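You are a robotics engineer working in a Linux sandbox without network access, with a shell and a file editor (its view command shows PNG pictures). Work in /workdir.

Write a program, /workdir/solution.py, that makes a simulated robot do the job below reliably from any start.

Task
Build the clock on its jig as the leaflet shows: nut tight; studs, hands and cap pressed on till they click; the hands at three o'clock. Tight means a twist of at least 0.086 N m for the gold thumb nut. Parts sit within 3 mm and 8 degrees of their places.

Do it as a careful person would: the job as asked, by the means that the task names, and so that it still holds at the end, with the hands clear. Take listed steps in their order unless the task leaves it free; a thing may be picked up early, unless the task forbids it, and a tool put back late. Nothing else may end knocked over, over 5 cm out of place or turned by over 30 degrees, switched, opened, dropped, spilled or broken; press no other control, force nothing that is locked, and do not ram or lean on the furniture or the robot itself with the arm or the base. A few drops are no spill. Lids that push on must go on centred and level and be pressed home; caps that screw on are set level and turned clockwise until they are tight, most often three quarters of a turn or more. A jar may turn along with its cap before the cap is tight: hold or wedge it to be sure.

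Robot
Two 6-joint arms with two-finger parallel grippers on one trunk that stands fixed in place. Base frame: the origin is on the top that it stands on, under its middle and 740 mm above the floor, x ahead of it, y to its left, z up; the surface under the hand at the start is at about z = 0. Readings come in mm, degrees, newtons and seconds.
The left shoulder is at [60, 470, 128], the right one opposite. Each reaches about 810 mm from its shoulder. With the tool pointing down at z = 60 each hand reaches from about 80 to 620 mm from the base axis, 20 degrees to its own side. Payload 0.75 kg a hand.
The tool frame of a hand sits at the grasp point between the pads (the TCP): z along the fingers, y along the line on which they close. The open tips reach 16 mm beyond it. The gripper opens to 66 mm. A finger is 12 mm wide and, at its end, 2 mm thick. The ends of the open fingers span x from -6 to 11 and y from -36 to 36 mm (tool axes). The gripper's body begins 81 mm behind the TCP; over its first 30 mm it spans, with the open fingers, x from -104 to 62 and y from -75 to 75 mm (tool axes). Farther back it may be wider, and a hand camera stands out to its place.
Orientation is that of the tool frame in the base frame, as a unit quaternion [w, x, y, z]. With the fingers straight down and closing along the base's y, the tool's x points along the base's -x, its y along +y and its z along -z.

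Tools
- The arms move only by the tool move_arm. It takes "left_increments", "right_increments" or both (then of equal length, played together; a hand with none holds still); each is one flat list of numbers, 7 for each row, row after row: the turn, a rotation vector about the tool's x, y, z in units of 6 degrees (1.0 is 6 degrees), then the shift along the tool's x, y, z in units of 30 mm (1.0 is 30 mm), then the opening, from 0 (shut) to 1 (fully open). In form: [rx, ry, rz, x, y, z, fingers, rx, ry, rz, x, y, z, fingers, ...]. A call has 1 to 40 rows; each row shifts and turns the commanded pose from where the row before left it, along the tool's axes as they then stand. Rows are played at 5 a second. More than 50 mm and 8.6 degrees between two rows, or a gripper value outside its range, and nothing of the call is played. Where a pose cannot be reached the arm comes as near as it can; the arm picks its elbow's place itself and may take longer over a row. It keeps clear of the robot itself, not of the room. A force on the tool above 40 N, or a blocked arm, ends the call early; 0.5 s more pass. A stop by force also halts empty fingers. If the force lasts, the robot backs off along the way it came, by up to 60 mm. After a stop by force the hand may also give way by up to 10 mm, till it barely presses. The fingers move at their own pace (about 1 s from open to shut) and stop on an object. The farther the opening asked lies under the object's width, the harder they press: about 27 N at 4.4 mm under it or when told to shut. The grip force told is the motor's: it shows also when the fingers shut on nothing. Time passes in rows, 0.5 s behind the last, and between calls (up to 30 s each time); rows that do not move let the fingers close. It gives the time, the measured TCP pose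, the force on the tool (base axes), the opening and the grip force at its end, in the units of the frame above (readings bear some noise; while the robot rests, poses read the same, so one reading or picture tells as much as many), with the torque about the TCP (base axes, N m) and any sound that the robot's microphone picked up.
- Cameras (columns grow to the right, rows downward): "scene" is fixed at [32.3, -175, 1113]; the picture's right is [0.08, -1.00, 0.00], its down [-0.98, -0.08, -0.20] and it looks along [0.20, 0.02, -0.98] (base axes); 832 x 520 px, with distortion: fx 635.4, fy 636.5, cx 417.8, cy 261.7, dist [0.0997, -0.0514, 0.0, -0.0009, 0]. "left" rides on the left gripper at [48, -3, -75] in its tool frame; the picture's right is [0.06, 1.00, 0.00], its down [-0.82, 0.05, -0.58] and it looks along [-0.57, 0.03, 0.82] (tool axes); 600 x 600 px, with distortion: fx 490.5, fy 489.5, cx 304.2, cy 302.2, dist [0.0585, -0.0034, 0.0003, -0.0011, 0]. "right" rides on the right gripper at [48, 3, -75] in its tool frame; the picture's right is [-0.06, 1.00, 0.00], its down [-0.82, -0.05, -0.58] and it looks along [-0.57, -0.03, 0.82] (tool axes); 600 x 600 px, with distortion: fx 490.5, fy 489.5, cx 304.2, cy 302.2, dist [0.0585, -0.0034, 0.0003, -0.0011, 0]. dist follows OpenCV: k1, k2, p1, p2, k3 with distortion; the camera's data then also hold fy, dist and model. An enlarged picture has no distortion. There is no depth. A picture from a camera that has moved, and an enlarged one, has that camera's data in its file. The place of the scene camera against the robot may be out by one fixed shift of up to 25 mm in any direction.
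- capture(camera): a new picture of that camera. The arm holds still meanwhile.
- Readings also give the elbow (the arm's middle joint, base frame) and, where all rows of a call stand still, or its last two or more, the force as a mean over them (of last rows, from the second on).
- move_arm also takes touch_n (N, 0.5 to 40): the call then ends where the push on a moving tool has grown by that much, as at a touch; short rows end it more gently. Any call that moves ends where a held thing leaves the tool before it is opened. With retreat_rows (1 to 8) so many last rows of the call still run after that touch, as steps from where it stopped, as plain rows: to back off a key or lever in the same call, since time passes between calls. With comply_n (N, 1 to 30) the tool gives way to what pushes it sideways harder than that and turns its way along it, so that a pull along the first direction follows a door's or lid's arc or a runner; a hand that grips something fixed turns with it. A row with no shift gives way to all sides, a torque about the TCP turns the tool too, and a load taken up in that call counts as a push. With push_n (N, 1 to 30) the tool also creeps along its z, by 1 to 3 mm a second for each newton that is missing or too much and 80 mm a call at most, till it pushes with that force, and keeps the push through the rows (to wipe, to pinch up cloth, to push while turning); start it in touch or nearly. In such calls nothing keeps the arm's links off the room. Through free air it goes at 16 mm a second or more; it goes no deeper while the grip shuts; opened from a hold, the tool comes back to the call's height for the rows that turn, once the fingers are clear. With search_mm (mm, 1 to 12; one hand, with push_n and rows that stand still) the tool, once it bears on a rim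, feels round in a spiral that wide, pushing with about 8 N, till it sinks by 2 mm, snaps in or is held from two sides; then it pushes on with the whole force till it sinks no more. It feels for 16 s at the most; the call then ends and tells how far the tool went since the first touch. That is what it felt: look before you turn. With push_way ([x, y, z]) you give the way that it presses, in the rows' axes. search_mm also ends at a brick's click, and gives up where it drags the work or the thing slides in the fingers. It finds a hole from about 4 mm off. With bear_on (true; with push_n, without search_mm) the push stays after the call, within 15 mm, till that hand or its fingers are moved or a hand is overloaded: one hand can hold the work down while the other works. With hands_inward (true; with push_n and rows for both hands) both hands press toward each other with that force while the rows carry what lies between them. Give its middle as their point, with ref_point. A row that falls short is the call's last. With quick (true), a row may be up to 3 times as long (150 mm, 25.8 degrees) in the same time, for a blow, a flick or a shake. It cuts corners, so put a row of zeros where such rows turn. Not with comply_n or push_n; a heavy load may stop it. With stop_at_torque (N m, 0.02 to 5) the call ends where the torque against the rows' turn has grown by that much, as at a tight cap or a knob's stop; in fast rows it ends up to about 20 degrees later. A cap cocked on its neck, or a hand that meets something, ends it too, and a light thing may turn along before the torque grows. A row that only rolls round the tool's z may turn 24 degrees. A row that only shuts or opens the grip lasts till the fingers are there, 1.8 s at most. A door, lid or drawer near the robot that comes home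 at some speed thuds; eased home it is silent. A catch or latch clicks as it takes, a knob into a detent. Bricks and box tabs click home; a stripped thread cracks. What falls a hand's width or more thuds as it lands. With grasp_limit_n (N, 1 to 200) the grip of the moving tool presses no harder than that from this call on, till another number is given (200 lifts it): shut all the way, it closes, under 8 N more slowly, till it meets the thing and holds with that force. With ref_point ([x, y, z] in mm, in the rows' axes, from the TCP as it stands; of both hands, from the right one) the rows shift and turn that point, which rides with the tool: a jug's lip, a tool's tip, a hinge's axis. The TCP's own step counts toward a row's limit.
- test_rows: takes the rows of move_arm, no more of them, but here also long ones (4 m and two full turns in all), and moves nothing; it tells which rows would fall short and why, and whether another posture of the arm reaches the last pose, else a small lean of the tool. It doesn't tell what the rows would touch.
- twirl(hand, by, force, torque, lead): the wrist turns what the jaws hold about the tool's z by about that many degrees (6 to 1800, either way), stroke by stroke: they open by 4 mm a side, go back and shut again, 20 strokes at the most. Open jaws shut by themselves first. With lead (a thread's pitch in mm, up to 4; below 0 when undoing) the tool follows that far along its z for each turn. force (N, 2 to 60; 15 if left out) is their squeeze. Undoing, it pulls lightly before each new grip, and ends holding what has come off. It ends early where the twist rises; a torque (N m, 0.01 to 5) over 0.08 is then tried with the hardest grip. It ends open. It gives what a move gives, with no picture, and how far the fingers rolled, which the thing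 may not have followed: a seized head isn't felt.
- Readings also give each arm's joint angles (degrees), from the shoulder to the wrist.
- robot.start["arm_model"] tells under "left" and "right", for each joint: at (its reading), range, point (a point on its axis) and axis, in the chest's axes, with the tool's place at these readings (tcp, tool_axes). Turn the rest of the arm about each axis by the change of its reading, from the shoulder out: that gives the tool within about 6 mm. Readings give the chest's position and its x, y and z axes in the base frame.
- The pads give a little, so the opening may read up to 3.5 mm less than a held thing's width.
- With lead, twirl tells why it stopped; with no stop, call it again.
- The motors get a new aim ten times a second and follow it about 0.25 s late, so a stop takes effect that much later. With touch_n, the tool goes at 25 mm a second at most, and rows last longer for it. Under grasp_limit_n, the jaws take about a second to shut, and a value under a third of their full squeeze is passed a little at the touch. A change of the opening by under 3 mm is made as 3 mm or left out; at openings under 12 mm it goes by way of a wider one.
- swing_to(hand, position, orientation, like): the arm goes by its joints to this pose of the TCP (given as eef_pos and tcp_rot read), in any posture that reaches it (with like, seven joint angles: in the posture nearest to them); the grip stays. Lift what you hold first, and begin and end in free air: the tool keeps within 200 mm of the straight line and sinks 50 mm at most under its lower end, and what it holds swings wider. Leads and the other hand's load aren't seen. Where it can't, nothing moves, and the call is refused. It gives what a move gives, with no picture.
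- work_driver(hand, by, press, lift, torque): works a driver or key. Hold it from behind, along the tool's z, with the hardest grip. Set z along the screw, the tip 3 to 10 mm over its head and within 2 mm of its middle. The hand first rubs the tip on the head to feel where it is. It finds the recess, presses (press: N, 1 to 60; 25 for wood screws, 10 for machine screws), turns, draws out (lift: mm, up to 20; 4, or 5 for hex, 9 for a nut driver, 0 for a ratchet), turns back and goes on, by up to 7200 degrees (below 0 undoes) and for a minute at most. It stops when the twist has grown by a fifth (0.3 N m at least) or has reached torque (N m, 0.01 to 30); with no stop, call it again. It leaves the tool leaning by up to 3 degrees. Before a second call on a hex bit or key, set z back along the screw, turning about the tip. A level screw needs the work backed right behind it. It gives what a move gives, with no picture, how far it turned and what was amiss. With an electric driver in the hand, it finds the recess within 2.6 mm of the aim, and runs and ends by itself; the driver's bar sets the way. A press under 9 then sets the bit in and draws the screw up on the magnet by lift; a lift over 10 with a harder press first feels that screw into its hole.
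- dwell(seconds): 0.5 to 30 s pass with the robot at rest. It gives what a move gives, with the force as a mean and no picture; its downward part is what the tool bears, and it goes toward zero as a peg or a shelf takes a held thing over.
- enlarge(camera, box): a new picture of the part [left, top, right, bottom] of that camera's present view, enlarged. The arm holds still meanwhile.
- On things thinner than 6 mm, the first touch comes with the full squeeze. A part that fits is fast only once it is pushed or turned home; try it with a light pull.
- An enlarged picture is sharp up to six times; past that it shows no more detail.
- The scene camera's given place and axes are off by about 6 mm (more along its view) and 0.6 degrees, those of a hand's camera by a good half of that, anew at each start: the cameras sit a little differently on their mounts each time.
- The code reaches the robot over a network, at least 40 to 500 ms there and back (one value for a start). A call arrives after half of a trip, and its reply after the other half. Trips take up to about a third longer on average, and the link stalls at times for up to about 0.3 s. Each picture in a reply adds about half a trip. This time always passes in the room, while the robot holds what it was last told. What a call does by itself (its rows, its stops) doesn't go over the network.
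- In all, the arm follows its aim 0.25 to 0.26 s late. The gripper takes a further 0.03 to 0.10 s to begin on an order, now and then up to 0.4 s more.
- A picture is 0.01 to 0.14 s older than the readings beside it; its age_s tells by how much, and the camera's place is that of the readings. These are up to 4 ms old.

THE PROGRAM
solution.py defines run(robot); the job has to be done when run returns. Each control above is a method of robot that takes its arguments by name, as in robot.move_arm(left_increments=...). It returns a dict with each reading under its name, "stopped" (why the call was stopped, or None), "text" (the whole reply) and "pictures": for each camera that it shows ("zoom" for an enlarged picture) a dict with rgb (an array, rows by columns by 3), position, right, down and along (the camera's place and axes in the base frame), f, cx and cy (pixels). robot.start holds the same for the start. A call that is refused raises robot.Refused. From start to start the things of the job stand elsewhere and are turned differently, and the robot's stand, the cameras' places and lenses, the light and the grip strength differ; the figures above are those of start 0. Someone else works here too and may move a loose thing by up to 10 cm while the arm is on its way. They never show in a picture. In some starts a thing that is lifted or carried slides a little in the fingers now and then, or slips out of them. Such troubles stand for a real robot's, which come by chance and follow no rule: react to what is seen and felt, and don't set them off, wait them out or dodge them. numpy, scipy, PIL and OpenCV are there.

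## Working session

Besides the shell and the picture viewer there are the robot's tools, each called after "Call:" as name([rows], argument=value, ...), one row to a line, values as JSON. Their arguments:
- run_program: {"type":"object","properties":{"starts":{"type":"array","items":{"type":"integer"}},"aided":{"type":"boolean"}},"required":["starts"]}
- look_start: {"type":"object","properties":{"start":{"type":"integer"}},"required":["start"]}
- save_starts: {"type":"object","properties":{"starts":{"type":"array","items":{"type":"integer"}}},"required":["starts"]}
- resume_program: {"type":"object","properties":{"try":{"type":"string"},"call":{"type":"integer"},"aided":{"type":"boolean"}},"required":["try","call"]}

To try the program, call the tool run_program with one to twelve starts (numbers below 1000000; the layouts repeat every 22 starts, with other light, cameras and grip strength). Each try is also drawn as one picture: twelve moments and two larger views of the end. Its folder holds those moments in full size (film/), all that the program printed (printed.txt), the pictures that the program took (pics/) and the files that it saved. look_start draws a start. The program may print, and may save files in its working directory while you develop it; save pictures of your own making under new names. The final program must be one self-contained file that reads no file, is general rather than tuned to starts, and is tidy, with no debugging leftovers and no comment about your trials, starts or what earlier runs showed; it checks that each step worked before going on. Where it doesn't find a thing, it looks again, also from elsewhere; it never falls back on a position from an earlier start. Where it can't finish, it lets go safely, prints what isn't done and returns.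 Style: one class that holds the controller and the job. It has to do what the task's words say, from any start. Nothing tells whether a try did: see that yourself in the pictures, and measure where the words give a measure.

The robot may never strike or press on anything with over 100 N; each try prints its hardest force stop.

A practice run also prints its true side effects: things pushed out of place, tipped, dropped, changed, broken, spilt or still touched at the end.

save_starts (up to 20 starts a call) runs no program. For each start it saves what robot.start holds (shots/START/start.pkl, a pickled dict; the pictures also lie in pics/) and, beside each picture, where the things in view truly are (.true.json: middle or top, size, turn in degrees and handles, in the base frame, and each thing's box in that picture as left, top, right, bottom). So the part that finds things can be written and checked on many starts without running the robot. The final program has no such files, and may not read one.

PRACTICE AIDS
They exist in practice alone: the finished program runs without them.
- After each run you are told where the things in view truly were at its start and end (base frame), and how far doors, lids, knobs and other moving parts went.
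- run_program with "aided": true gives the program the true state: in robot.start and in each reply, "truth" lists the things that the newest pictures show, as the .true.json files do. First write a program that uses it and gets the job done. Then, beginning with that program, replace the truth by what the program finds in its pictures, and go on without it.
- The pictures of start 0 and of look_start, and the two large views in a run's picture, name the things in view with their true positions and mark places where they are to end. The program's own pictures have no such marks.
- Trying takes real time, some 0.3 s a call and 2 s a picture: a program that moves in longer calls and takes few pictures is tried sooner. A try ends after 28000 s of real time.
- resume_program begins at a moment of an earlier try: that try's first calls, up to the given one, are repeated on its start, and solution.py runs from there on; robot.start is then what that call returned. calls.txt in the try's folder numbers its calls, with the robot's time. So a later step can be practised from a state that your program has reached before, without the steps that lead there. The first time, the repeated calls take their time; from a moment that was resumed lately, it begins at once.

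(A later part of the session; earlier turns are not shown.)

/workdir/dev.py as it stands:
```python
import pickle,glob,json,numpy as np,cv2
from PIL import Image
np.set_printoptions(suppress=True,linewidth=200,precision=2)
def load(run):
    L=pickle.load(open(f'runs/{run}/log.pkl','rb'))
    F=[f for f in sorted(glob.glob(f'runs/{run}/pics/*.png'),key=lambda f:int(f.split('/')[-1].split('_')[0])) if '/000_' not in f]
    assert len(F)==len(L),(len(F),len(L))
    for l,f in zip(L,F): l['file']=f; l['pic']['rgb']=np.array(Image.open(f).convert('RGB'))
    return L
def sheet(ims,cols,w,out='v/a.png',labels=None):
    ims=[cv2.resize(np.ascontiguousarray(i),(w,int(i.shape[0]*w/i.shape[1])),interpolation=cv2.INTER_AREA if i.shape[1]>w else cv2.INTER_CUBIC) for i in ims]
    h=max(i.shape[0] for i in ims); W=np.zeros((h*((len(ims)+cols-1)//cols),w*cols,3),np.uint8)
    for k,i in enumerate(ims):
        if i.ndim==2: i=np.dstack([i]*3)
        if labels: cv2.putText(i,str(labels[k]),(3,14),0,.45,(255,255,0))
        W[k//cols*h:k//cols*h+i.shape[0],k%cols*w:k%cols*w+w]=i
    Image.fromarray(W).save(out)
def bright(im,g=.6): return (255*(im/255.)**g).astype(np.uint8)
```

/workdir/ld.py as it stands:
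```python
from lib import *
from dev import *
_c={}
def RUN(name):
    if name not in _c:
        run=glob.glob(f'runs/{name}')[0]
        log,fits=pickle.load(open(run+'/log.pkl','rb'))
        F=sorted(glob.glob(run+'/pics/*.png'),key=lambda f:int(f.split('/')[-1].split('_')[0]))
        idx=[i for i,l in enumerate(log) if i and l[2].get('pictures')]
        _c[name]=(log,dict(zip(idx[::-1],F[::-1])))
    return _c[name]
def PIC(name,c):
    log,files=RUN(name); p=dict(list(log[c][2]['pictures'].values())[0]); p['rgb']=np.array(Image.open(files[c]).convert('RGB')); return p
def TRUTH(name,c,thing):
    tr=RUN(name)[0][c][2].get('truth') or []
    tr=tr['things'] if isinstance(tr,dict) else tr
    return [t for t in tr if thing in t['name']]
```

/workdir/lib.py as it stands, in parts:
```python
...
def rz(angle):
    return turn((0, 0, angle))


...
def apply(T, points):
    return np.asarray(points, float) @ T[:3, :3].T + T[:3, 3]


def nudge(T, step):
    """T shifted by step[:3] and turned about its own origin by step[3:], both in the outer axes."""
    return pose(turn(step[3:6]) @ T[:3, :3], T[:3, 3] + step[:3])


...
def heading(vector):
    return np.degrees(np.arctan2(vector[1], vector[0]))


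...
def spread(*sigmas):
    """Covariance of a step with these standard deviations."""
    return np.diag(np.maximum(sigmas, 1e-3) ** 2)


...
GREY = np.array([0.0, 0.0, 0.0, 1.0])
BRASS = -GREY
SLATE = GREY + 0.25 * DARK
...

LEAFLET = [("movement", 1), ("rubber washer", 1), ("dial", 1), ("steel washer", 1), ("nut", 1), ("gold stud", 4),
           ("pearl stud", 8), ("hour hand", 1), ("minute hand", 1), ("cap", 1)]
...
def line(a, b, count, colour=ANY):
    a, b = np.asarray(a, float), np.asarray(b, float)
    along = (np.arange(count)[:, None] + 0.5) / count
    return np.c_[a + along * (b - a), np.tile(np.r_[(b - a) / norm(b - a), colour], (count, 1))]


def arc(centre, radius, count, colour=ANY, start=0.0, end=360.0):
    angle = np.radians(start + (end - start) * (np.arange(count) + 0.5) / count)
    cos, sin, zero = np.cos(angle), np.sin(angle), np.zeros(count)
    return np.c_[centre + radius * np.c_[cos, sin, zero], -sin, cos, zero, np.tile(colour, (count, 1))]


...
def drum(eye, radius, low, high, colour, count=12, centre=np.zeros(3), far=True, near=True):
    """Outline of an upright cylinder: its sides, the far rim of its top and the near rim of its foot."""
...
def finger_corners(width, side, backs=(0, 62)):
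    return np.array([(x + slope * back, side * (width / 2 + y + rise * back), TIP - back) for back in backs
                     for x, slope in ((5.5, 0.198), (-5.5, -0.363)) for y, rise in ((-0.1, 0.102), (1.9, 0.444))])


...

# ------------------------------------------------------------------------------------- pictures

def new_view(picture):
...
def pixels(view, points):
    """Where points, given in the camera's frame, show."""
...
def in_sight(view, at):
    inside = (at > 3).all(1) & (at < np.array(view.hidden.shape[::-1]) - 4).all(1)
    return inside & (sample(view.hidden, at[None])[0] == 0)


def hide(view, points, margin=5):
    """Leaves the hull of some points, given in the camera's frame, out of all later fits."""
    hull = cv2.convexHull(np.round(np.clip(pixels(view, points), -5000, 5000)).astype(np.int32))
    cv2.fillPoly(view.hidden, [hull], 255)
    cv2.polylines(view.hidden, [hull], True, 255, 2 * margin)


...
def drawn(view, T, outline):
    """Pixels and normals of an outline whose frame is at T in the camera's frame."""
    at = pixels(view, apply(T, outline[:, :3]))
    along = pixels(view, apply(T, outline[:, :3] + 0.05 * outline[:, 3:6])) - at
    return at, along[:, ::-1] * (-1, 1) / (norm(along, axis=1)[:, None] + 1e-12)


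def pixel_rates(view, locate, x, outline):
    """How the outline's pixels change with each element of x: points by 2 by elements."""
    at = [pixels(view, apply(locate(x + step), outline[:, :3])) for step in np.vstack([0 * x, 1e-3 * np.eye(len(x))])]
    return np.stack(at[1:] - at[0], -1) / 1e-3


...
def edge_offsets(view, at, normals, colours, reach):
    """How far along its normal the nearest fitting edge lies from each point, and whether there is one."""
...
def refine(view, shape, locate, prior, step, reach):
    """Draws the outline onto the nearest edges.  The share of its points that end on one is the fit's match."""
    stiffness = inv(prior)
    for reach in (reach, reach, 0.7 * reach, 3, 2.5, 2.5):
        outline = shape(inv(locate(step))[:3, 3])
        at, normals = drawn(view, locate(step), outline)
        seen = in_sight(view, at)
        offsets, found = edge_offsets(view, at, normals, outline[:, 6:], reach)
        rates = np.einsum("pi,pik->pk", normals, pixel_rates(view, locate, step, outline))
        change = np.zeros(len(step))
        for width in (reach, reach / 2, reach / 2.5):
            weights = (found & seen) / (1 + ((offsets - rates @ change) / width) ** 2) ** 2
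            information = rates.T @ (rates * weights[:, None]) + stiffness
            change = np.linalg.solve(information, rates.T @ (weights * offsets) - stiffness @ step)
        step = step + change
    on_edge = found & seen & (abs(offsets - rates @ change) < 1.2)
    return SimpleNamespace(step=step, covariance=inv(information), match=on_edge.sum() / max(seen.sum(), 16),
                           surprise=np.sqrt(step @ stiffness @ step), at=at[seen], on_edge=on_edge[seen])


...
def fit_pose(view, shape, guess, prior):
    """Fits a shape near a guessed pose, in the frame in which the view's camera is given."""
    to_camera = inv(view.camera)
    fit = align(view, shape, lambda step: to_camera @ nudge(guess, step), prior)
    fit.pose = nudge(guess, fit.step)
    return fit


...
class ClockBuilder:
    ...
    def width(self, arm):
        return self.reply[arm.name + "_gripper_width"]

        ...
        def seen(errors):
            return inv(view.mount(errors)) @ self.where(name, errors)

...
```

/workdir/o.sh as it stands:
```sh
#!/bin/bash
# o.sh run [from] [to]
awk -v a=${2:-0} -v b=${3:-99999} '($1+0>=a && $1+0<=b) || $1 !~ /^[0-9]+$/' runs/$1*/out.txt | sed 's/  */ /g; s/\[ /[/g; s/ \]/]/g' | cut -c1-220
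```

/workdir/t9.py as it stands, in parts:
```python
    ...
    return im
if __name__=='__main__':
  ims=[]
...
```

View /workdir/v/a.png

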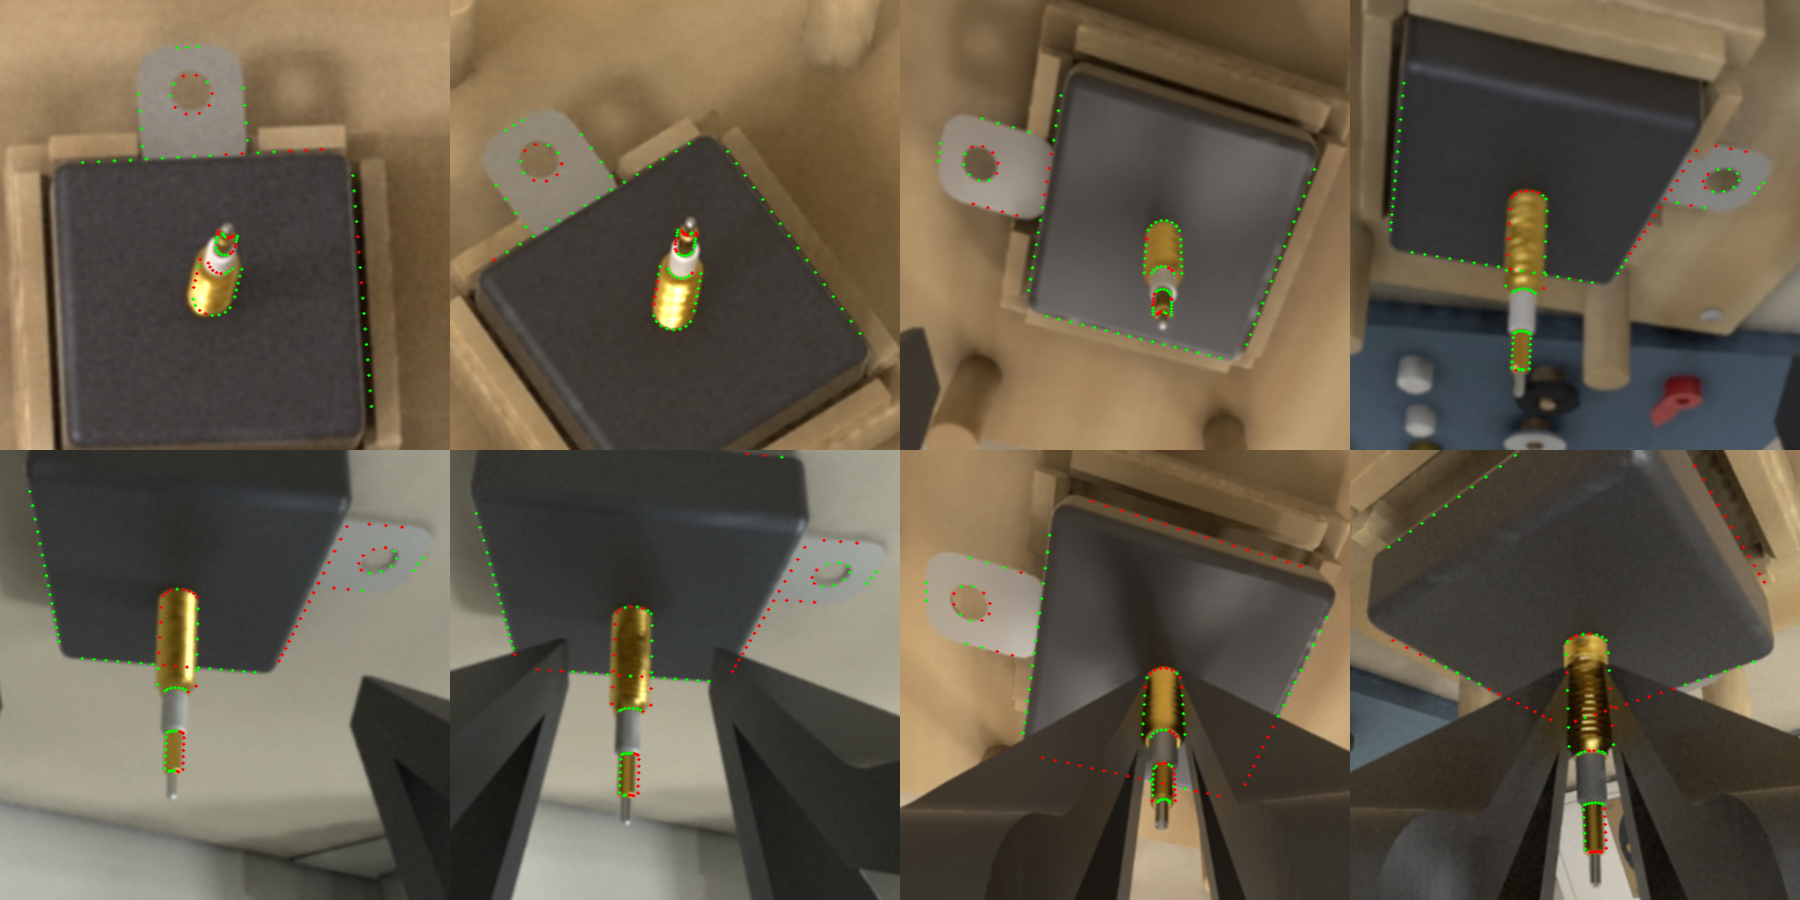

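```bash
cd /workdir && cat > mv.py <<'E'
from t9 import *
import lib
P0=dict(r1=3.9,z1=38,r2=2.5,z2=47,r3=1.75,z3=55,r4=1,half=28,rnd=2.5,hw=10,he=54,hc=44.5,hr=4,hz=1,k=0.5)
def groups(eye,P,near):
    p=SimpleNamespace(**P); G={}
    steps=((p.r1,16,p.z1,BRASS),(p.r2,p.z1,p.z2,GREY),(p.r3,p.z2,p.z3,BRASS),(p.r4,p.z3,61,GREY))
    for k,(r,lo,hi,c) in enumerate(steps):
        G['foot%d'%k]=arc((0,0,lo),r,8,c,heading(eye)-75,heading(eye)+75)
        if k in(0,2): G['side%d'%k]=drum(eye,r,lo,hi,c,18,far=False,near=False)
    h=np.vstack([line((33,-p.hw,p.hz),(47,-p.hw,p.hz),4,GREY),line((p.he,-3,p.hz),(p.he,3,p.hz),3,GREY),line((47,p.hw,p.hz),(33,p.hw,p.hz),4,GREY)]); o=arc((p.hc,0,p.hz),p.hr,10,BRASS)
    h0=np.vstack([line((33,-10,1),(47,-10,1),4),line((54,-3,1),(54,3,1),3),line((47,10,1),(33,10,1),4)]); o0=arc((44.5,0,1),4,10)
    for n,a,b in(('hanger',h,h0),('hole',o,o0)):
        oc=b[:,:3]+(eye-b[:,:3])*16/eye[2]; G[n]=a[abs(oc[:,:2]).max(1)>29]
    for k in range(4):
        R=rz(90*k); x,_,z=R.T@eye
        def edge(ax,n): e=ax+p.rnd*n; return line(R@(e+(0,-24,0)),R@(e+(0,24,0)),16,SLATE)
        top=np.array([p.half-p.rnd,0,16-p.rnd]); bot=np.array([p.half-p.rnd,0,p.rnd])
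        tang=lambda a: np.array([z-a[2],0,a[0]-x])/np.hypot(x-a[0],z-a[2])
        if x<=28: G['far%d'%k]=edge(top,tang(top))
        else:
            e=np.arctan2(z-top[2],x-top[0])*p.k; G['rim%d'%k]=edge(top,np.array([np.cos(e),0,np.sin(e)]))
            if near: G['bot%d'%k]=edge(bot,tang(bot))
    return G
def cases():
    C=[]
    for d in sorted(glob.glob('runs/030_*')):
        r=d[5:]; log,files=RUN(r); took=False
        for c in range(1,135):
            if c not in files: continue
            L=log[c][2]; cam=list(L['pictures'])[0]
            if r.endswith('41') and c>50: continue
            if 'load' in L and L['load'][0]=='movement': T=inv(L['load'][2])@L['load'][1]; k='load'; took=True; lens=L['load'][2]
            elif 'movement' in L.get('seen',{}) and 'load' not in L and cam!='scene': T=L['seen']['movement']; k=('nest' if took else 'bench')+('Z' if cam=='zoom' else '')
            else:
                if 'load' in L: break
                continue
            C.append((r,c,cam,k,T))
    return C
def view_of(r,c,cam):
    v=new_view(PIC(r,c)); L=RUN(r)[0][c][2]
    if cam!='zoom':
        lens=getattr(pickle.load(open(f'runs/{r}/state_1.pkl','rb'))[cam],'lens')
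        for s in(1,-1): hide(v,apply(inv(lens),finger_corners(L[cam+'_gripper_width'],s)))
    v.camera=np.eye(4); return v
if __name__=='__main__':
    C=cases(); print(len(C)); P=dict(P0); V=[view_of(*c[:3]) for c in C]; Ts=[c[4] for c in C]; keys=list(P)
    for it in range(4):
        H=np.eye(len(P))*1.0; g=np.zeros(len(P)); st={}; ms={}
        for i,(r,c,cam,k,_) in enumerate(C):
            v=V[i]; near=not k.startswith('nest'); sh=lambda eye,P=P: np.vstack(list(groups(eye,P,near).values()))
            f=fit_pose(v,sh,Ts[i],spread(2,2,6,2,2,2) if it==0 else spread(.3,.3,3,1,1,1)); Ts[i]=T=f.pose; ms.setdefault(k,[]).append(f.match)
            if f.match<0.35: continue
            eye=inv(T)[:3,3]; o=sh(eye); at,n=drawn(v,T,o); off,ok=edge_offsets(v,at,n,o[:,6:],3); seen=in_sight(v,at); w=(ok&seen)/(1+(off/1.5)**2)**2
            A=np.einsum('pi,pik->pk',n,pixel_rates(v,lambda s:nudge(T,s),np.zeros(6),o))
            B=np.stack([((pixels(v,apply(T,sh(eye,{**P,q:P[q]+.01})[:,:3]))-at)*n).sum(1)/.01 for q in keys],1)
            M=inv(A.T@(A*w[:,None])+np.eye(6)*.01); AB=A.T@(B*w[:,None])
            H+=B.T@(B*w[:,None])-AB.T@M@AB; g+=B.T@(w*off)-AB.T@M@A.T@(w*off)
            j=0
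            for name,a in groups(eye,P,near).items():
                s=st.setdefault((name if name[:2] in('fo','si') else name[:3]),{}).setdefault(k,[0,0]); sl=slice(j,j+len(a)); j+=len(a); s[0]+=(ok&seen&(abs(off)<1.2))[sl].sum(); s[1]+=seen[sl].sum()
        H[keys.index('half'),keys.index('half')]+=1e6
        d=np.linalg.solve(H,g)*1.3; P={q:P[q]+x for q,x in zip(keys,d)}
        print({q:round(float(x),2) for q,x in P.items()}); print({k:(len(m),np.percentile(m,[10,50]).round(2)) for k,m in ms.items()})
    for n,s in st.items(): print(n,{k:'%.2f'%(a/max(b,1)) for k,(a,b) in s.items()})
    pickle.dump([c[:4]+(T,) for c,T in zip(C,Ts)],open('mv.pkl','wb'))
E
time python3 mv.py
```

```text
158Traceback (most recent call last):
  File "/workdir/mv.py", line 46, in <module>
    C=cases(); print(len(C)); P=dict(P0); V=[view_of(*c[:3]) for c in C]; Ts=[c[4] for c in C]; keys=list(P)
                                             ~~~~~~~^^^^^^^^
  File "/workdir/mv.py", line 43, in view_of
    for s in(1,-1): hide(v,apply(inv(lens),finger_corners(L[cam+'_gripper_width'],s)))
                                                          ~^^^^^^^^^^^^^^^^^^^^^^
KeyError: 'right_gripper_width'

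real	0m2.956s
user	0m2.745s
sys	0m0.194s
```

```bash
cd /workdir && cat >> ld.py <<'E'
def READ(name,c,key):
    log=RUN(name)[0]
    while key not in log[c][2]: c-=1
    return log[c][2][key]
E
sed -i "s/L\[cam+'_gripper_width'\]/READ(r,c,cam+'_gripper_width')/" mv.py; time python3 mv.py
```

```text
158
{'r1': 4.05, 'z1': 38.3, 'r2': 2.57, 'z2': 47.14, 'r3': 1.6, 'z3': 55.19, 'r4': 0.8, 'half': 28.0, 'rnd': 2.77, 'hw': 10.14, 'he': 54.15, 'hc': 44.93, 'hr': 3.85, 'hz': 1.22, 'k': 0.43}
{'benchZ': (18, array([0.02, 0.55])), 'bench': (39, array([0.47, 0.54])), 'load': (49, array([0.5 , 0.59])), 'nest': (31, array([0.68, 0.76])), 'nestZ': (21, array([0.66, 0.74]))}
{'r1': 4.16, 'z1': 38.49, 'r2': 2.64, 'z2': 47.24, 'r3': 1.5, 'z3': 55.26, 'r4': 0.67, 'half': 28.0, 'rnd': 3.25, 'hw': 10.13, 'he': 54.19, 'hc': 45.07, 'hr': 3.81, 'hz': 1.19, 'k': 0.38}
{'benchZ': (18, array([0.04, 0.64])), 'bench': (39, array([0.5 , 0.61])), 'load': (49, array([0.55, 0.67])), 'nest': (31, array([0.74, 0.82])), 'nestZ': (21, array([0.76, 0.83]))}
{'r1': 4.25, 'z1': 38.57, 'r2': 2.7, 'z2': 47.27, 'r3': 1.46, 'z3': 55.29, 'r4': 0.6, 'half': 28.0, 'rnd': 3.52, 'hw': 10.13, 'he': 54.18, 'hc': 45.06, 'hr': 3.81, 'hz': 1.1, 'k': 0.33}
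{'benchZ': (18, array([0.05, 0.7 ])), 'bench': (39, array([0.59, 0.66])), 'load': (49, array([0.62, 0.71])), 'nest': (31, array([0.76, 0.83])), 'nestZ': (21, array([0.81, 0.88]))}
{'r1': 4.28, 'z1': 38.61, 'r2': 2.72, 'z2': 47.31, 'r3': 1.45, 'z3': 55.37, 'r4': 0.57, 'half': 28.0, 'rnd': 3.57, 'hw': 10.14, 'he': 54.2, 'hc': 45.06, 'hr': 3.81, 'hz': 1.04, 'k': 0.29}
{'benchZ': (18, array([0.04, 0.78])), 'bench': (39, array([0.59, 0.71])), 'load': (49, array([0.66, 0.75])), 'nest': (31, array([0.75, 0.82])), 'nestZ': (21, array([0.82, 0.87]))}
foot0 {'benchZ': '0.97', 'bench': '0.81', 'load': '0.66', 'nest': '0.94', 'nestZ': '0.91'}
side0 {'benchZ': '0.92', 'bench': '0.74', 'load': '0.84', 'nest': '0.80', 'nestZ': '0.90'}
foot1 {'benchZ': '1.00', 'bench': '0.86', 'load': '0.84', 'nest': '0.83', 'nestZ': '0.65'}
foot2 {'benchZ': '0.99', 'bench': '0.91', 'load': '0.84', 'nest': '0.92', 'nestZ': '0.67'}
side2 {'benchZ': '0.68', 'bench': '0.95', 'load': '0.90', 'nest': '0.78', 'nestZ': '0.61'}
foot3 {'benchZ': '0.79', 'bench': '0.80', 'load': '0.78', 'nest': '0.94', 'nestZ': '0.93'}
han {'benchZ': '0.49', 'bench': '0.73', 'load': '0.83', 'nest': '0.89', 'nestZ': '1.00'}
hol {'benchZ': '0.49', 'bench': '0.75', 'load': '0.87', 'nest': '0.77', 'nestZ': '1.00'}
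far {'benchZ': '0.99', 'bench': '0.91', 'load': '0.88', 'nest': '0.86', 'nestZ': '0.89'}
rim {'benchZ': '0.79', 'bench': '0.33', 'load': '0.38', 'nest': '0.66', 'nestZ': '0.95'}
bot {'benchZ': '0.51', 'bench': '0.38', 'load': '0.70'}
real	8m13.489s
user	7m51.347s
sys	0m5.409s
```

```bash
cd /workdir && ./o.sh 030_start15 78 96 | cut -c1-150; echo; ./o.sh 029_start41 48 76 | cut -c1-150 | grep -v "^[0-9]* off"; cat src/a_geometry.py | sed -n 1,110p
```

```text
78 117s seat_movement/attempt r n2 tips [303.9 -182.2 50.2] err [-0.6 0.6 0.1] 0.3 F [2 0 5] w 30.0
79 fingers 0 -> 6.3 33.3
80 119s seat_movement/attempt r n2 tips [304.5 -183. 67.7] err [0.3 0. -1.4] 0.1 F [1 0 -7] w 6.3
81 load m0.69 [-0.4 0.2 0.1 -0.4 0.5 0.3] m0.77 [-0.3 0.3 0.8 -0.5 1.9 0.] 
81 TRUE clock movement [6.8 -2.7 31.4] tilt 0 1 yaw -89
82 122s travel/seat_movement r n5 tips [306.4 -184.9 79.7] err [0.4 -0.3 -0.4] 0.0 F [1 1 3] w 6.3
83 load m0.78 [0.1 0.1 0.1 -0.1 0.5 -0.2] m0.80 [0.1 0.1 0.5 -0.2 1.1 -0.5] 
83 TRUE clock movement [6.9 -1.2 31.5] tilt 1 0 yaw -89
83 see right jig True m0.82 n34 s2.4 [-2.2 2. 0.7 -0. -0.2 -0.5] [305.5 -184.2 0.] y-0.2 t0.0
84 126s bring/lower r n6 tips [306. -184.5 63.4] err [0.1 -0.2 -0.9] 0.2 F [0 1 4] w 6.3
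85 load m0.73 [-0. -0.1 0.1 0.2 0.1 -0.1] m0.71 [-0. -0.1 0.7 0.3 0.9 0.] 
85 TRUE clock movement [5.6 0.4 33.] tilt 0 0 yaw -89
85 see right jig True m0.78 n23 s0.5 [0.1 -0. -0.1 0.1 0. -0.] [305.4 -184.2 0.] y-0.2 t0.0
86 128s bring/lower r n1 tips [305.4 -184.9 61.] err [-0.5 -0.6 -0.4] 0.4 F [-4 -5 1] w 6.3
87 129s bring/lower r n1 tips [306.2 -184.2 59.2] err [0.2 0.1 0.3] 0.3 F [1 1 3] w 6.3
88 130s bring/sinks r n2 tips [306. -183.8 55.9] err [0. 0.5 -0.3] 0.3 F [1 0 4] w 6.3
88 off [0.1 0.6 5.5] 0
89 131s bring/sinks r n2 tips [305.9 -183.5 54.1] err [-0.1 0.7 1.2] 0.3 F [-3 -4 6] w 6.3
89 off [-0. 0.9 3.7] 0
90 132s bring/sinks r n2 tips [305.9 -183.7 54.] err [-0.1 0.6 2.9] 0.3 F [-1 0 10] w 6.3
90 off [0.1 0.7 3.6] 0
91 133s bring/sinks r n2 tips [306.5 -184. 53.] err [0.4 0.3 3.9] 0.4 F [-1 0 14] w 6.3
91 off [0.6 0.4 2.6] 0
92 134s release/seat_movement r n1 tips [306.4 -184. 53.1] err [-0.1 0. 0.1] 0.0 F [-1 -2 -2] w 6.3
93 fingers 30 -> 30.2 0.0
94 137s seat_movement/attempt r n5 tips [319.1 -183.8 123.6] err [-0.4 0.7 0.5] 0.3 F [0 1 -6] w 65.9
95 see right jig True m0.84 n99 s1.4 [-0.2 -0.5 0.5 0. -0.4 0.1] [305.3 -184.3 0.] y-0.3 t0.0
95 see right movement True m0.85 n129 s4.6 [-0.5 0.1 -6.6 7.3 -0.6 -0.3] [307.5 -184.1 30.5] y-0.4 t7.2
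96 141s travel/park r n16 tips [131.3 -228.1 170.1] err [1.5 1.6 -0.1] 0.3 F [2 5 0] w 65.9

48 fingers 0 -> 6.2 27.0
49 87s seat_movement/attempt l n2 tips [496.6 87.7 41.8] err [1.1 -1. 1.1] 0.3 F [2 -3 -6] w 6.2
50 load m0.62 [-0.1 1.4 -0.1 -0. -1.2 -0.4] m0.73 [0.3 1.6 -0.6 0. -0.2 -0.1] 
50 TRUE clock movement [-14.6 15.2 31.5] tilt 0 1 yaw -90
51 94s travel/seat_movement l n21 tips [377.3 -137.8 33.2] err [81. 32.5 15.4] 6.5 F [5 15 7] w 6.7
52 load m0.35 [0. 0.2 0. -0.4 0.4 -0.6] m0.36 [1. 0.4 -2.1 0.7 0.9 1.6] 
52 TRUE clock movement [7.4 -1.7 32.6] tilt 12 7 yaw -102
52 see left jig True m0.60 n42 s2.4 [-0.2 -0.3 1.9 -0.8 1. -0.3] [303.7 -189.2 0.] y-0.2 t0.0
53 104s bring/lower l n32 tips [372.7 -156.5 52.8] err [67.7 33.9 -9.1] 5.9 F [10 7 2] w 6.4
54 load m0.34 [-0.2 -0. -0. 0.2 -1.2 1.] m0.55 [1.6 0.6 0.5 8.8 7.8 14.5] 
54 TRUE clock movement [6.2 0.8 32.4] tilt 10 2 yaw -107
54 see left jig False m0.38 n13 s0.4 [1.3 0.6 0.1 -0. 0.2 0.2] [303.7 -189.2 0.] y-0.2 t0.0
55 112s bring/lower l n26 tips [299.8 -192.7 57.2] err [-4. -1.7 -2.] 0.2 F [-6 13 -2] w 5.9
56 113s bring/lower l n2 tips [303.5 -190.9 61.9] err [-0.3 0.1 5.2] 0.1 F [-7 14 -2] w 5.9
57 114s bring/sinks l n2 tips [304.2 -193.1 68.7] err [0.4 -2. 9.7] 0.8 F [-3 7 -4] w 5.9
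58 116s bring/sinks l n4 tips [303.5 -192.2 56.8] err [-0.3 -1.1 -0.1] 0.3 F [11 -26 -2] w 5.9
59 117s bring/sinks l n2 tips [303.5 -192.5 59.] err [-0.3 -1.4 5.2] 0.5 F [4 -11 -2] w 5.9
60 118s bring/sinks l n3 tips [303.2 -192.9 55.9] err [-0.7 -1.6 4.] 1.2 F [8 -20 5] w 6.2
61 119s bring/lower l n3 tips [304.3 -191.3 62.5] err [0.5 -0.3 -0.4] 0.3 F [1 -4 1] w 5.9
62 load m0.29 [0.1 -0.1 -0. 1.1 -0.2 2.7] m0.53 [2.7 0.7 -3.3 -2.2 6.8 -4.8] 
62 TRUE clock movement [7.7 7.5 32.8] tilt 14 0 yaw -81
62 see left jig True m0.96 n48 s0.9 [-0.5 -0. 1.1 -0.2 -0. -0.] [303.7 -189.1 0.] y-0.2 t0.0
63 123s bring/lower l n2 tips [304.3 -191. 59.1] err [0.4 -0. -0.8] 0.2 F [11 -24 -2] w 5.9
64 124s bring/lower l n1 tips [303.9 -191.2 56.5] err [-0.1 -0.2 -0.9] 0.6 F [-2 4 1] w 5.9
65 124s bring/sinks l n1 tips [303.2 -190.6 56.6] err [-0.6 0.4 3.1] 0.4 F [10 -24 -1] w 5.9
66 126s bring/sinks l n2 tips [303.9 -192.5 56.2] err [-0. -1.4 4.6] 0.8 F [-7 18 1] w 5.9
67 127s bring/lower l n3 tips [303.4 -191.6 62.3] err [-0.4 -0.6 -0.9] 0.4 F [-5 11 -1] w 5.9
68 load m0.33 [0.2 -0.1 -0. 0.1 -0.4 0.5] m0.53 [0.8 0.3 -3. -3.5 -2.8 -4.3] 
68 TRUE clock movement [7.7 8. 33.9] tilt 12 0 yaw -78
68 see left jig True m1.00 n49 s0.9 [-0.2 -0.7 0.5 -0.1 -0. -0.1] [303.7 -189.1 0.] y-0.2 t0.0
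69 130s bring/lower l n1 tips [305. -189.6 58.4] err [1.1 1.2 -1.7] 0.7 F [7 -17 -4] w 5.9
70 131s bring/lower l n1 tips [304.1 -190.3 59.4] err [0.2 0.7 1.7] 0.4 F [12 -25 -1] w 5.9
71 132s bring/sinks l n2 tips [302.8 -192.1 55.9] err [-1. -1.2 -0.3] 0.3 F [6 -13 6] w 6.2
72 133s bring/sinks l n2 tips [303.3 -192.2 58.1] err [-0.5 -1.4 5.2] 0.2 F [4 -7 -3] w 6.2
73 134s bring/sinks l n3 tips [303.4 -191.1 56.1] err [-0.5 -0.2 5.2] 0.3 F [11 -24 0] w 6.2
74 !! move_arm stopped in row 3 (left hand): it sank and bears again, or is held from two sides; the commanded pose is now the measured one ['the left
75 147s release/seat_movement l n1 tips [305.1 -195.7 51.1] err [1.4 -1.5 6.] 0.6 F [5 -9 -2] w 6.2
76 fingers 30 -> 30.2 0.2
 File "solution.py", line 1713, in run
 main(self); mark(self, 'end')
 ~~~~^^^^^^
 File "solution.py", line 1727, in main
 self.build()
 ~~~~~~~~~~^^
 File "solution.py", line 1615, in build
 self.attempt(*step)
 ~~~~~~~~~~~~^^^^^^^
 File "solution.py", line 1684, in attempt
 if DEV.n > STOP: raise KeyError('stop')
 ^^^^^^^^^^^^^^^^^^^^^^
KeyError: 'stop'

"""Builds the puddle pour clock on its jig, in the order of its leaflet.

Things are found by fitting the outlines of their known shapes to the edges in a picture.  Every
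picture of the hand's camera also corrects a model of the arm's own errors.  Units are mm, degrees
and newtons; a pose is a 4 x 4 matrix.
"""
import itertools
import re
from types import SimpleNamespace

import cv2
import numpy as np
from numpy.linalg import inv, norm
from scipy.spatial.transform import Rotation


# ---------------------------------------------------------------------------------------- poses

def turn(vector):
    return cv2.Rodrigues(np.radians(np.asarray(vector, float)))[0]


def rx(angle):
    return turn((angle, 0, 0))


def ry(angle):
    return turn((0, angle, 0))


def rz(angle):
    return turn((0, 0, angle))


def pose(rotation=np.eye(3), position=(0, 0, 0)):
    T = np.eye(4)
    T[:3, :3], T[:3, 3] = rotation, position
    return T


def shift(x=0.0, y=0.0, z=0.0):
    return pose(position=(x, y, z))


def raised(T, height):
    return shift(z=height) @ T


def apply(T, points):
    return np.asarray(points, float) @ T[:3, :3].T + T[:3, 3]


def nudge(T, step):
    """T shifted by step[:3] and turned about its own origin by step[3:], both in the outer axes."""
    return pose(turn(step[3:6]) @ T[:3, :3], T[:3, 3] + step[:3])


def gap(A, B):
    """The step that nudges B to A."""
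    return np.r_[A[:3, 3] - B[:3, 3], Rotation.from_matrix(A[:3, :3] @ B[:3, :3].T).as_rotvec(degrees=True)]


def wrap(angle):
    return (angle + 180) % 360 - 180


def heading(vector):
    return np.degrees(np.arctan2(vector[1], vector[0]))


def yaw_of(T):
    return heading(T[:2, 0])


def tilt_of(T):
    return np.degrees(np.arccos(np.clip(T[2, 2], -1, 1)))


def spread(*sigmas):
    """Covariance of a step with these standard deviations."""
    return np.diag(np.maximum(sigmas, 1e-3) ** 2)


# ------------------------------------------------------------------------------------- the arms

TIP = 16.0              # the finger tips lie this far beyond the TCP
OPEN = 66.0
UPPER_ARM = np.array([59.55, 0, 300])
FOREARM = 300.0
FLANGE = pose(ry(90), (199.7, 0, 0))
JOINT_RANGE = np.array([(-175, 175), (-104, 70), (18, 178), (-175, 175), (-105, 126), (-175, 175)], float)
WRIST_STIFFNESS = 0.115     # N m for each degree that the last joint is held back
GIVE = np.array([0.0115, 0.0115, 0.0115, 0.02, 0.02, 0])    # degrees that a joint gives for each N and mm of lever per degree
PLAY = np.array([0.1, 0.12, 0.3, 0.25, 0.4, 0.3])           # what a joint's reading may be off by after any move

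# How unsure the errors of an arm are at first: the joints' zeros, their give under load, the hand's seat
# on the wrist, the foot's place on the bench, and the joints' play.
ARM_DOUBT = np.r_[0.7, 1.2, 1.2, 1.5, 2, 2, 0, 0.5, 0.5, 0.7, 0.8, 0.2, 5, 5, 5, 1, 1, 1.5, 3, 3, 4, 0.4, 0.4, 0, PLAY]

# Balls (x, y, z, radius) that cover the hand behind its fingers: the rail, the camera, the bracket, the body.
HAND = np.array([(0, 68, -80, 9), (0, -68, -80, 9), (0, 68, -92, 9), (0, -68, -92, 9), (0, 35, -87, 16), (0, -35, -87, 16),
                 (54, 12, -80, 16), (54, -12, -80, 16), (54, 0, -100, 22), (-98, 0, -110, 24), (-60, 0, -115, 22),
                 (0, 0, -125, 42), (0, 0, -195, 42)], float)
FINGERS = np.array([(x * 0.52 * back, y * (35 + 0.45 * back), TIP - back, 0)
                    for x in (1, -1) for y in (1, 0, -1) for back in range(0, 97, 12)])


def shoulder(side):
    """side is 1 for the right arm and -1 for the left one."""
    return np.array([60.0, -470.0 * side, 128.0])
```

```bash
cd /workdir && cat q.py; python3 q.py 029_start41 47 49 51 53 55 56 57 58; python3 q.py 030_start41 47 49 51 53 55 56 57;  ./o.sh 030_start41 49 66 | cut -c1-150 | grep -v "^[0-9]* off"; sed -n 110,213p src/a_geometry.py
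```

```text
import pickle,glob,sys
log,_=pickle.load(open(glob.glob('runs/%s*/log.pkl'%sys.argv[1])[0] if not glob.glob('runs/%s/log.pkl'%sys.argv[1]) else 'runs/%s/log.pkl'%sys.argv[1],'rb'))
for c in sys.argv[2:]:
    n,k,r=log[int(c)]; a='left' if any('left' in str(x) for x in list(k)+[k.get('hand')]) else 'right'
    print(c,n,r.get(a+'_joint angles'),r.get(a+'_eef_pos'),r.get(a+'_elbow'),[l[:150] for l in r['text'].split('\n') if not l.startswith(('time_s','left_','right_','chest','right joints','left joints'))])
47 move_arm [53.2, 47.6, 0.0, 58.8, -37.1, 74.3, 93.5] [487.0, 92.4, 39.0] [217.0, 259.9, 285.9] []
49 move_arm [53.2, 46.5, 0.0, 57.0, -36.7, 76.4, 91.7] [488.0, 91.6, 58.8] [214.8, 262.9, 291.1] []
51 move_arm [59.7, 64.0, 0.0, 21.6, 9.2, 70.9, -24.6] [374.3, -127.6, 48.6] [209.1, 214.9, 206.0] []
53 move_arm [60.7, 61.9, 0.0, 23.8, 10.0, 65.6, -25.0] [369.1, -144.5, 67.0] [203.0, 214.9, 216.9] []
55 move_arm [66.9, 61.1, 0.0, 25.3, 11.8, 63.5, -24.4] [297.4, -180.2, 71.1] [174.0, 202.0, 220.8] []
56 move_arm [66.5, 61.3, 0.0, 23.9, 11.8, 64.7, -24.6] [301.1, -178.4, 75.9] [176.2, 201.9, 219.9] []
57 move_arm [66.6, 61.9, 0.0, 21.7, 11.4, 65.5, -24.4] [301.8, -180.5, 82.6] [176.0, 201.1, 217.0] []
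58 move_arm [66.6, 61.2, 0.0, 25.3, 11.8, 63.1, -24.9] [301.1, -179.7, 70.8] [176.1, 201.9, 220.9] []
47 move_arm [53.1, 47.6, 0.0, 58.3, -36.8, 73.9, 93.0] [489.2, 90.4, 41.6] [217.0, 261.1, 285.9] []
49 move_arm [53.0, 46.4, 0.0, 56.4, -36.1, 76.2, 91.0] [489.6, 89.4, 61.2] [215.0, 264.2, 292.1] []
51 move_arm [65.3, 56.3, 0.0, 30.7, 16.0, 61.0, -28.1] [303.3, -175.0, 97.8] [177.8, 213.0, 245.0] []
53 move_arm [65.6, 57.0, 0.0, 33.2, 16.2, 57.8, -28.7] [302.7, -177.7, 78.7] [178.0, 212.1, 241.8] []
55 move_arm [65.6, 57.2, 0.0, 32.9, 16.5, 57.9, -28.9] [301.0, -178.4, 77.6] [177.0, 210.9, 240.9] []
56 move_arm [65.7, 56.9, 0.0, 34.4, 16.9, 56.6, -29.5] [299.3, -179.1, 73.2] [177.0, 210.9, 242.1] []
57 move_arm [65.8, 56.9, 0.0, 34.5, 16.9, 56.3, -29.5] [299.3, -179.8, 72.4] [177.0, 210.9, 242.1] []
49 86s seat_movement/attempt l n2 tips [498. 86. 44.7] err [-0.1 -0.9 -0.1] 0.4 F [3 -3 -6] w 6.2
50 load m0.63 [0.4 -1.5 0.2 -1.2 1.8 -0.8] m0.62 [2. -1.6 -3.4 0.6 4. 1.6] 
50 TRUE clock movement [-13.5 14.7 33.] tilt 0 2 yaw -91
51 94s travel/seat_movement l n22 tips [306. -187.1 85.1] err [2.3 3.3 2.4] 0.3 F [3 -8 -4] w 6.2
52 load m0.39 [-0.5 -0.2 -0. -0.4 -0. -0.9] m0.37 [-0.8 -0.4 0.5 2. -0.5 2.] 
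52 TRUE clock movement [3.6 -0.3 34.7] tilt 14 0 yaw -127
52 see left jig True m0.83 n35 s0.8 [0.2 -0.7 1.1 -0.1 0. 0.1] [304.3 -189. 0.] y-0.2 t0.0
53 98s bring/lower l n7 tips [305.6 -189.3 66.9] err [1.6 1.2 0.2] 0.4 F [1 -1 5] w 6.2
54 load m0.32 [-0.5 -0.2 -0. 0.2 -0.1 -0.4] m0.44 [-0.8 -0.7 -0.5 1.3 -2.1 0.3] 
54 TRUE clock movement [3.9 -1.2 32.8] tilt 13 0 yaw -127
54 see left jig True m0.90 n48 s1.4 [-0.5 0.4 -0.7 -0. -0.1 -0.1] [304.2 -188.8 0.] y-0.2 t0.0
55 102s bring/lower l n2 tips [304.2 -190.2 65.4] err [0.4 0.1 1.6] 0.3 F [-8 17 2] w 6.2
56 103s bring/lower l n2 tips [302.6 -191. 61.1] err [-1.3 -0.6 -0.3] 0.4 F [-5 10 2] w 6.2
57 104s bring/sinks l n2 tips [302.6 -191.7 60.3] err [-1.2 -1.3 2.1] 0.5 F [-8 16 3] w 6.2
58 105s bring/sinks l n2 tips [302.9 -192.1 59.3] err [-0.9 -1.7 3.1] 0.5 F [-7 15 4] w 6.2
59 106s bring/sinks l n2 tips [302.3 -193. 57.8] err [-1.6 -2.5 1.4] 0.9 F [5 -11 8] w 6.2
60 107s bring/sinks l n2 tips [302.3 -193.1 57.8] err [-1.6 -2.6 2.9] 0.8 F [-7 15 2] w 6.2
61 108s bring/sinks l n2 tips [302.4 -193.1 57.7] err [-1.5 -2.6 4.8] 0.9 F [6 -12 11] w 6.2
62 110s bring/lower l n3 tips [302.7 -190.7 58.5] err [-1.1 -0.4 -6.1] 0.2 F [-2 3 0] w 6.2
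63 load m0.45 [0.2 -0.2 0. -0.7 -0.7 -1.] m0.47 [0.7 -0.2 -0.3 -0.3 1. -0.6] 
63 TRUE clock movement [3.8 -1.8 32.2] tilt 1 0 yaw -131
63 see left jig True m0.92 n50 s0.6 [-0.1 0.1 0.1 -0.1 -0. -0.1] [304.2 -188.8 0.] y-0.2 t0.0
64 113s bring/lower l n2 tips [303.1 -190. 66.3] err [-0.7 0.3 4.5] 0.3 F [11 -26 -2] w 6.2
65 114s bring/lower l n3 tips [303.7 -189. 58.5] err [-0.1 1.2 -0.7] 0.2 F [-10 18 0] w 6.2
66 116s bring/sinks l n2 tips [304.6 -190.2 58.3] err [0.7 0.1 2.8] 0.3 F [-8 17 1] w 6.2
    return np.array([60.0, -470.0 * side, 128.0])


def links(q, side):
    """Poses of the six links and of the tool."""
    chain = [pose(rz(side * q[0]), shoulder(side))]
    for step in (pose(ry(q[1])), pose(ry(q[2] - 90), UPPER_ARM), pose(rx(side * q[3]), (FOREARM, 0, 0)),
                 pose(ry(q[4])), pose(rx(side * q[5])), FLANGE):
        chain.append(chain[-1] @ step)
    return chain


def jacobian(q, side):
    """The tool's step for one degree of each joint."""
    chain = links(q, side)
    axes = np.array([T[:3, k] * (1 if k == 1 else side) for T, k in zip(chain, (2, 1, 1, 0, 1, 0))])
    levers = [chain[-1][:3, 3] - T[:3, 3] for T in chain[:6]]
    return np.vstack([np.radians(np.cross(axes, levers)).T, axes.T])


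def joints(T, side, bend=1):
    """Joint angles for the tool pose T; bend is the sign of the wrist's middle joint."""
    wrist = (T @ inv(FLANGE))[:3, 3] - shoulder(side)
    reach, upper = norm(wrist), norm(UPPER_ARM)
    at_shoulder, at_elbow = np.degrees(np.arccos(np.clip(
        [(upper ** 2 + reach ** 2 - FOREARM ** 2) / (2 * upper * reach),
         (upper ** 2 + FOREARM ** 2 - reach ** 2) / (2 * upper * FOREARM)], -1, 1)))
    crank = heading(UPPER_ARM[[2, 0]])
    swing = heading(wrist)
    lift = 90 - np.degrees(np.arcsin(wrist[2] / reach)) - at_shoulder - crank
    elbow = 180 - at_elbow + crank
    R = (rz(swing) @ ry(lift + elbow - 90)).T @ T[:3, :3] @ FLANGE[:3, :3].T
    return np.array([side * swing, lift, elbow, side * heading((-bend * R[2, 0], bend * R[1, 0])),
                     bend * np.degrees(np.arccos(np.clip(R[0, 0], -1, 1))),
                     side * heading((bend * R[0, 2], bend * R[0, 1]))])


def tool_at(tips, yaw, lean=0.0, roll=0.0):
    """Tool pose with the finger tips at a point.  The camera faces along yaw; with lean 0 the fingers
    point down, with a lean below 0 they point ahead."""
    return pose(rz(yaw) @ ry(180 + lean) @ rz(roll), tips) @ shift(z=-TIP)


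def backed(T, distance):
    """The tool drawn back so that its camera keeps in view what lay between the finger tips."""
    return T @ shift(x=max(0.3 * distance - 9, 0), z=-distance)


def camera_yaw(T):
    return heading(T[:2, 1]) - 90


def tips_of(T):
    return apply(T, (0, 0, TIP))


def posture(T, side, near=np.zeros(6)):
    """The joint angles for T that roll the forearm least from where it is."""
    return min((joints(T, side, bend) for bend in (1, -1)), key=lambda q: abs(q[3] - near[3]))


def arm_error(q, side, errors):
    """The step from where the tool is read to where it truly is."""
    zero, give, hand, foot, play = errors.reshape(5, 6)
    base = pose(position=shoulder(side))
    bent = links(q + zero + play + give * jacobian(q, side)[2] / 8, side)[-1]
    return gap(nudge(base, foot) @ inv(base) @ bent @ nudge(np.eye(4), hand), links(q, side)[-1])


def trail(q, side, way):
    """How far the joints stay behind their commands, by weight and by friction against the way (-1 to 1) they go."""
    weight = (jacobian(q, side)[2] + np.cross(np.radians(jacobian(q, side)[3:].T), -115 * links(q, side)[-1][:3, 2])[:, 2])
    sag = np.array([0, 0.29, -0.3, 0, -0.12, 0]) + weight * (0, 0.175, 0, 0.2, 0.2, 0)
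    return sag + way * (np.array([0.12, 0.13, 0.4, 0.18, 0.18, 0.12]) + abs(weight) * (0, 0.082, 0, 0.06, 0.06, 0))


def arm_balls(q, side):
    """Middles and radii of balls that cover the hand, the forearm and the top of the upper arm."""
    chain = links(q, side)
    middles = np.vstack([apply(chain[6], HAND[:, :3]), apply(chain[2], [(x, 0, 0) for x in (60, 140, 220)]),
                         apply(chain[1], [(0, 35, 300), (0, -35, 300)])])
    return middles, np.r_[HAND[:, 3], 45, 35, 35, 12, 12]


def from_post(points, middle, radius, top):
    """Distances from an upright cylinder that stands on the bench."""
    out, up = norm(points[:, :2] - middle[:2], axis=1) - radius, points[:, 2] - top
    return np.where((out > 0) & (up > 0), np.hypot(out, up), np.maximum(out, up))


def from_itself(q, side):
    """How far the hand stays from the arm's foot and from its forearm."""
    chain, balls = links(q, side), np.vstack([HAND, FINGERS])
    at = apply(chain[6], balls[:, :3])
    foot = np.minimum(from_post(at, shoulder(side), 125, 85), from_post(at, shoulder(side), 75, 160)) - balls[:, 3]
    beside = apply(inv(chain[2]), at[:11])
    beside[:, 0] -= np.clip(beside[:, 0], 0, 260)
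    return min(3 * foot.min(), (norm(beside, axis=1) - HAND[:11, 3] - 25).min())


def from_block(points, T, half_x, half_y, top):
    return (abs(apply(inv(T), points)) - (half_x, half_y, top)).max(1)
```

```bash
cd /workdir && n=$(grep "plan minute" runs/030_start21/out.txt | cut -d' ' -f1); ./o.sh 030_start21 $((n+17)) | grep -v TRUE | cut -c1-150 | head -52; L=$(grep "LEFT minute" runs/030_start21/out.txt | cut -d' ' -f1 | tr '\n' ' '); python3 fits.py 030_start21 3 600 $L 714
```

```text
655 893s bring/lower r n1 tips [349.7 -182.7 90.9] err [0.2 0.3 0.7] 0.3 F [0 0 3] w 13.0
656 894s bring/sinks r n2 tips [349.2 -182.5 85.7] err [-0.2 0.4 -2.3] 0.4 F [2 2 4] w 13.0
656 off [-0.3 0.5 10.5] 0
657 895s bring/sinks r n2 tips [349.4 -183.4 82.1] err [0. -0.5 -0.7] 0.4 F [0 2 4] w 13.0
657 off [-0. -0.4 6.8] 0
658 896s bring/sinks r n2 tips [349.4 -183.2 78.6] err [0.1 -0.3 -0.6] 0.4 F [0 1 4] w 13.0
658 off [0. -0.2 3.3] 0
659 897s bring/sinks r n2 tips [349.9 -183.2 75.4] err [0.5 -0.3 -0.2] 0.2 F [3 2 5] w 13.0
659 off [0.5 -0.2 0.2] 0
660 898s release/put r n1 tips [349.8 -183.2 75.4] err [-0.1 0. -0.] 0.1 F [4 3 1] w 13.0
661 fingers 27.0 -> 27.0 0.1
662 901s inspect/set_hand r n4 tips [350.5 -181.9 93.5] err [0.7 1. 0.] 0.4 F [2 0 -6] w 31.0
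663 see right dial True m0.96 n171 s0.8 [-0.2 -0.3 -0.1 0.1 0. -0.1] [348.6 -182.8 45.5] y-0.4 t0.1
663 LEFT minute hand [] m0.43 [-0. -0. 1.7 -0. 0. -0.9]
664 902s press_home/fit_part r n1 tips [349.7 -181.9 98.1] err [1. 0.9 0.] 0.4 F [1 1 -5] w 31.0
665 fingers 8 -> 8.1 0.0
666 904s press_home/fit_part r n4 tips [348.4 -182.4 88.9] err [-0.3 0.3 -1.3] 0.2 F [1 1 5] w 8.1
667 906s press_home/fit_part r n2 tips [349.2 -183. 84.4] err [0.6 -0.1 -0.7] 0.4 F [1 1 4] w 8.1
668 907s press_home/fit_part r n2 tips [348.4 -182.3 82.1] err [-0.1 0.4 1.] 0.2 F [2 2 7] w 8.1
669 !! move_arm None ['heard: snap']
669 908s press/press_home r n1 tips [348.2 -182.5 80.9] err [3.5 3.2 10.7] 1.8 F [3 2 17] w 8.1
670 908s press_home/fit_part r n2 tips [348.7 -182.2 85.2] err [0. 0.4 0.] 0.5 F [1 1 -6] w 8.1
670 PRESSED ['snap']
671 910s inspect/set_hand r n4 tips [348. -180.7 103.] err [-0.8 1.5 -0.2] 0.2 F [0 0 -6] w 31.0
672 see right dial True m0.95 n195 s0.7 [0.5 0.1 0.1 -0. 0.1 -0.] [348.6 -182.8 45.5] y-0.4 t0.1
672 LEFT minute hand ['snap'] m0.67 [-0.1 -0.1 -0.3 0. 0. 8.9]
673 912s regrip/set_hand r n3 tips [348.3 -183.5 85.8] err [-0.4 -0.8 0.] 0.2 F [1 1 3] w 31.0
674 913s regrip/set_hand r n2 tips [347.9 -183.5 79.1] err [-0.7 -0.7 -0.7] 0.3 F [0 1 4] w 31.0
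675 914s regrip/set_hand r n1 tips [348.5 -182.9 76.9] err [-0.2 -0.1 0.1] 0.2 F [0 1 4] w 31.0
676 fingers 0 -> 13.0 33.3
677 916s set_hand/fit_part r n1 tips [348.2 -182.8 75.7] err [0.1 -0.5 -0.1] 2.6 F [2 2 1] w 13.0
678 917s release/set_hand r n1 tips [348.2 -182.9 75.7] err [-0. -0.1 -0.] 0.8 F [4 3 2] w 13.0
679 fingers 27.0 -> 27.0 0.1
680 919s inspect/set_hand r n4 tips [347.8 -182.3 92.5] err [-0.1 0.1 -1.2] 0.5 F [0 1 -6] w 31.0
681 see right dial True m0.97 n184 s2.0 [0.2 0.2 0. 0. -0.3 0.4] [348.6 -182.8 45.5] y-0.4 t0.1
681 LEFT minute hand ['snap'] m0.45 [-0.4 -0.1 -7.5 0. -0. 5.4]
682 921s regrip/set_hand r n2 tips [348.3 -183.4 84.4] err [-0.3 -0.7 -1.5] 0.1 F [-2 -2 2] w 31.0
683 922s regrip/set_hand r n2 tips [348.8 -182.9 80.] err [0.3 -0.1 0.2] 0.5 F [-1 -1 3] w 31.0
684 923s regrip/set_hand r n2 tips [349.6 -182.1 78.1] err [0.9 0.7 1.4] 0.2 F [7 9 0] w 31.0
685 fingers 0 -> 13.0 33.1
686 !! move_arm None ['heard: pop']
686 925s set_hand/fit_part r n1 tips [350.2 -183.1 77.7] err [0.2 -0.1 -0.1] 0.9 F [0 0 2] w 13.3
687 926s release/set_hand r n1 tips [350.2 -183.1 77.7] err [-0. -0.1 0.] 0.3 F [2 2 0] w 13.3
688 !! move_arm None ['heard: snap']
688 fingers 27.0 -> 27.3 0.0
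689 928s inspect/set_hand r n4 tips [349.6 -182.7 95.3] err [-0.5 0.1 -0.4] 0.2 F [1 -1 -6] w 31.3
690 see right dial True m0.97 n194 s1.9 [0.4 0.2 0.1 0. 0.2 -0.3] [348.6 -182.8 45.5] y-0.4 t0.1
690 LEFT minute hand ['snap', 'pop', 'snap'] m0.55 [-0.4 -0. -7.2 -0. -0. 2.5]
690 MARK 20 cpu 125
690 plan cap [24.9 0. 14.8 44.8]
691 932s travel/take r n13 tips [384.5 -471.1 43.7] err [-0.5 -0. -2.3] 0.5 F [0 1 4] w 66.0
692 see right mat True m0.85 n62 s0.9 [0.4 -0. -0.5 0.2 -0.1 0.2] [324.3 -393.4 0.] y0.5 t0.0
```

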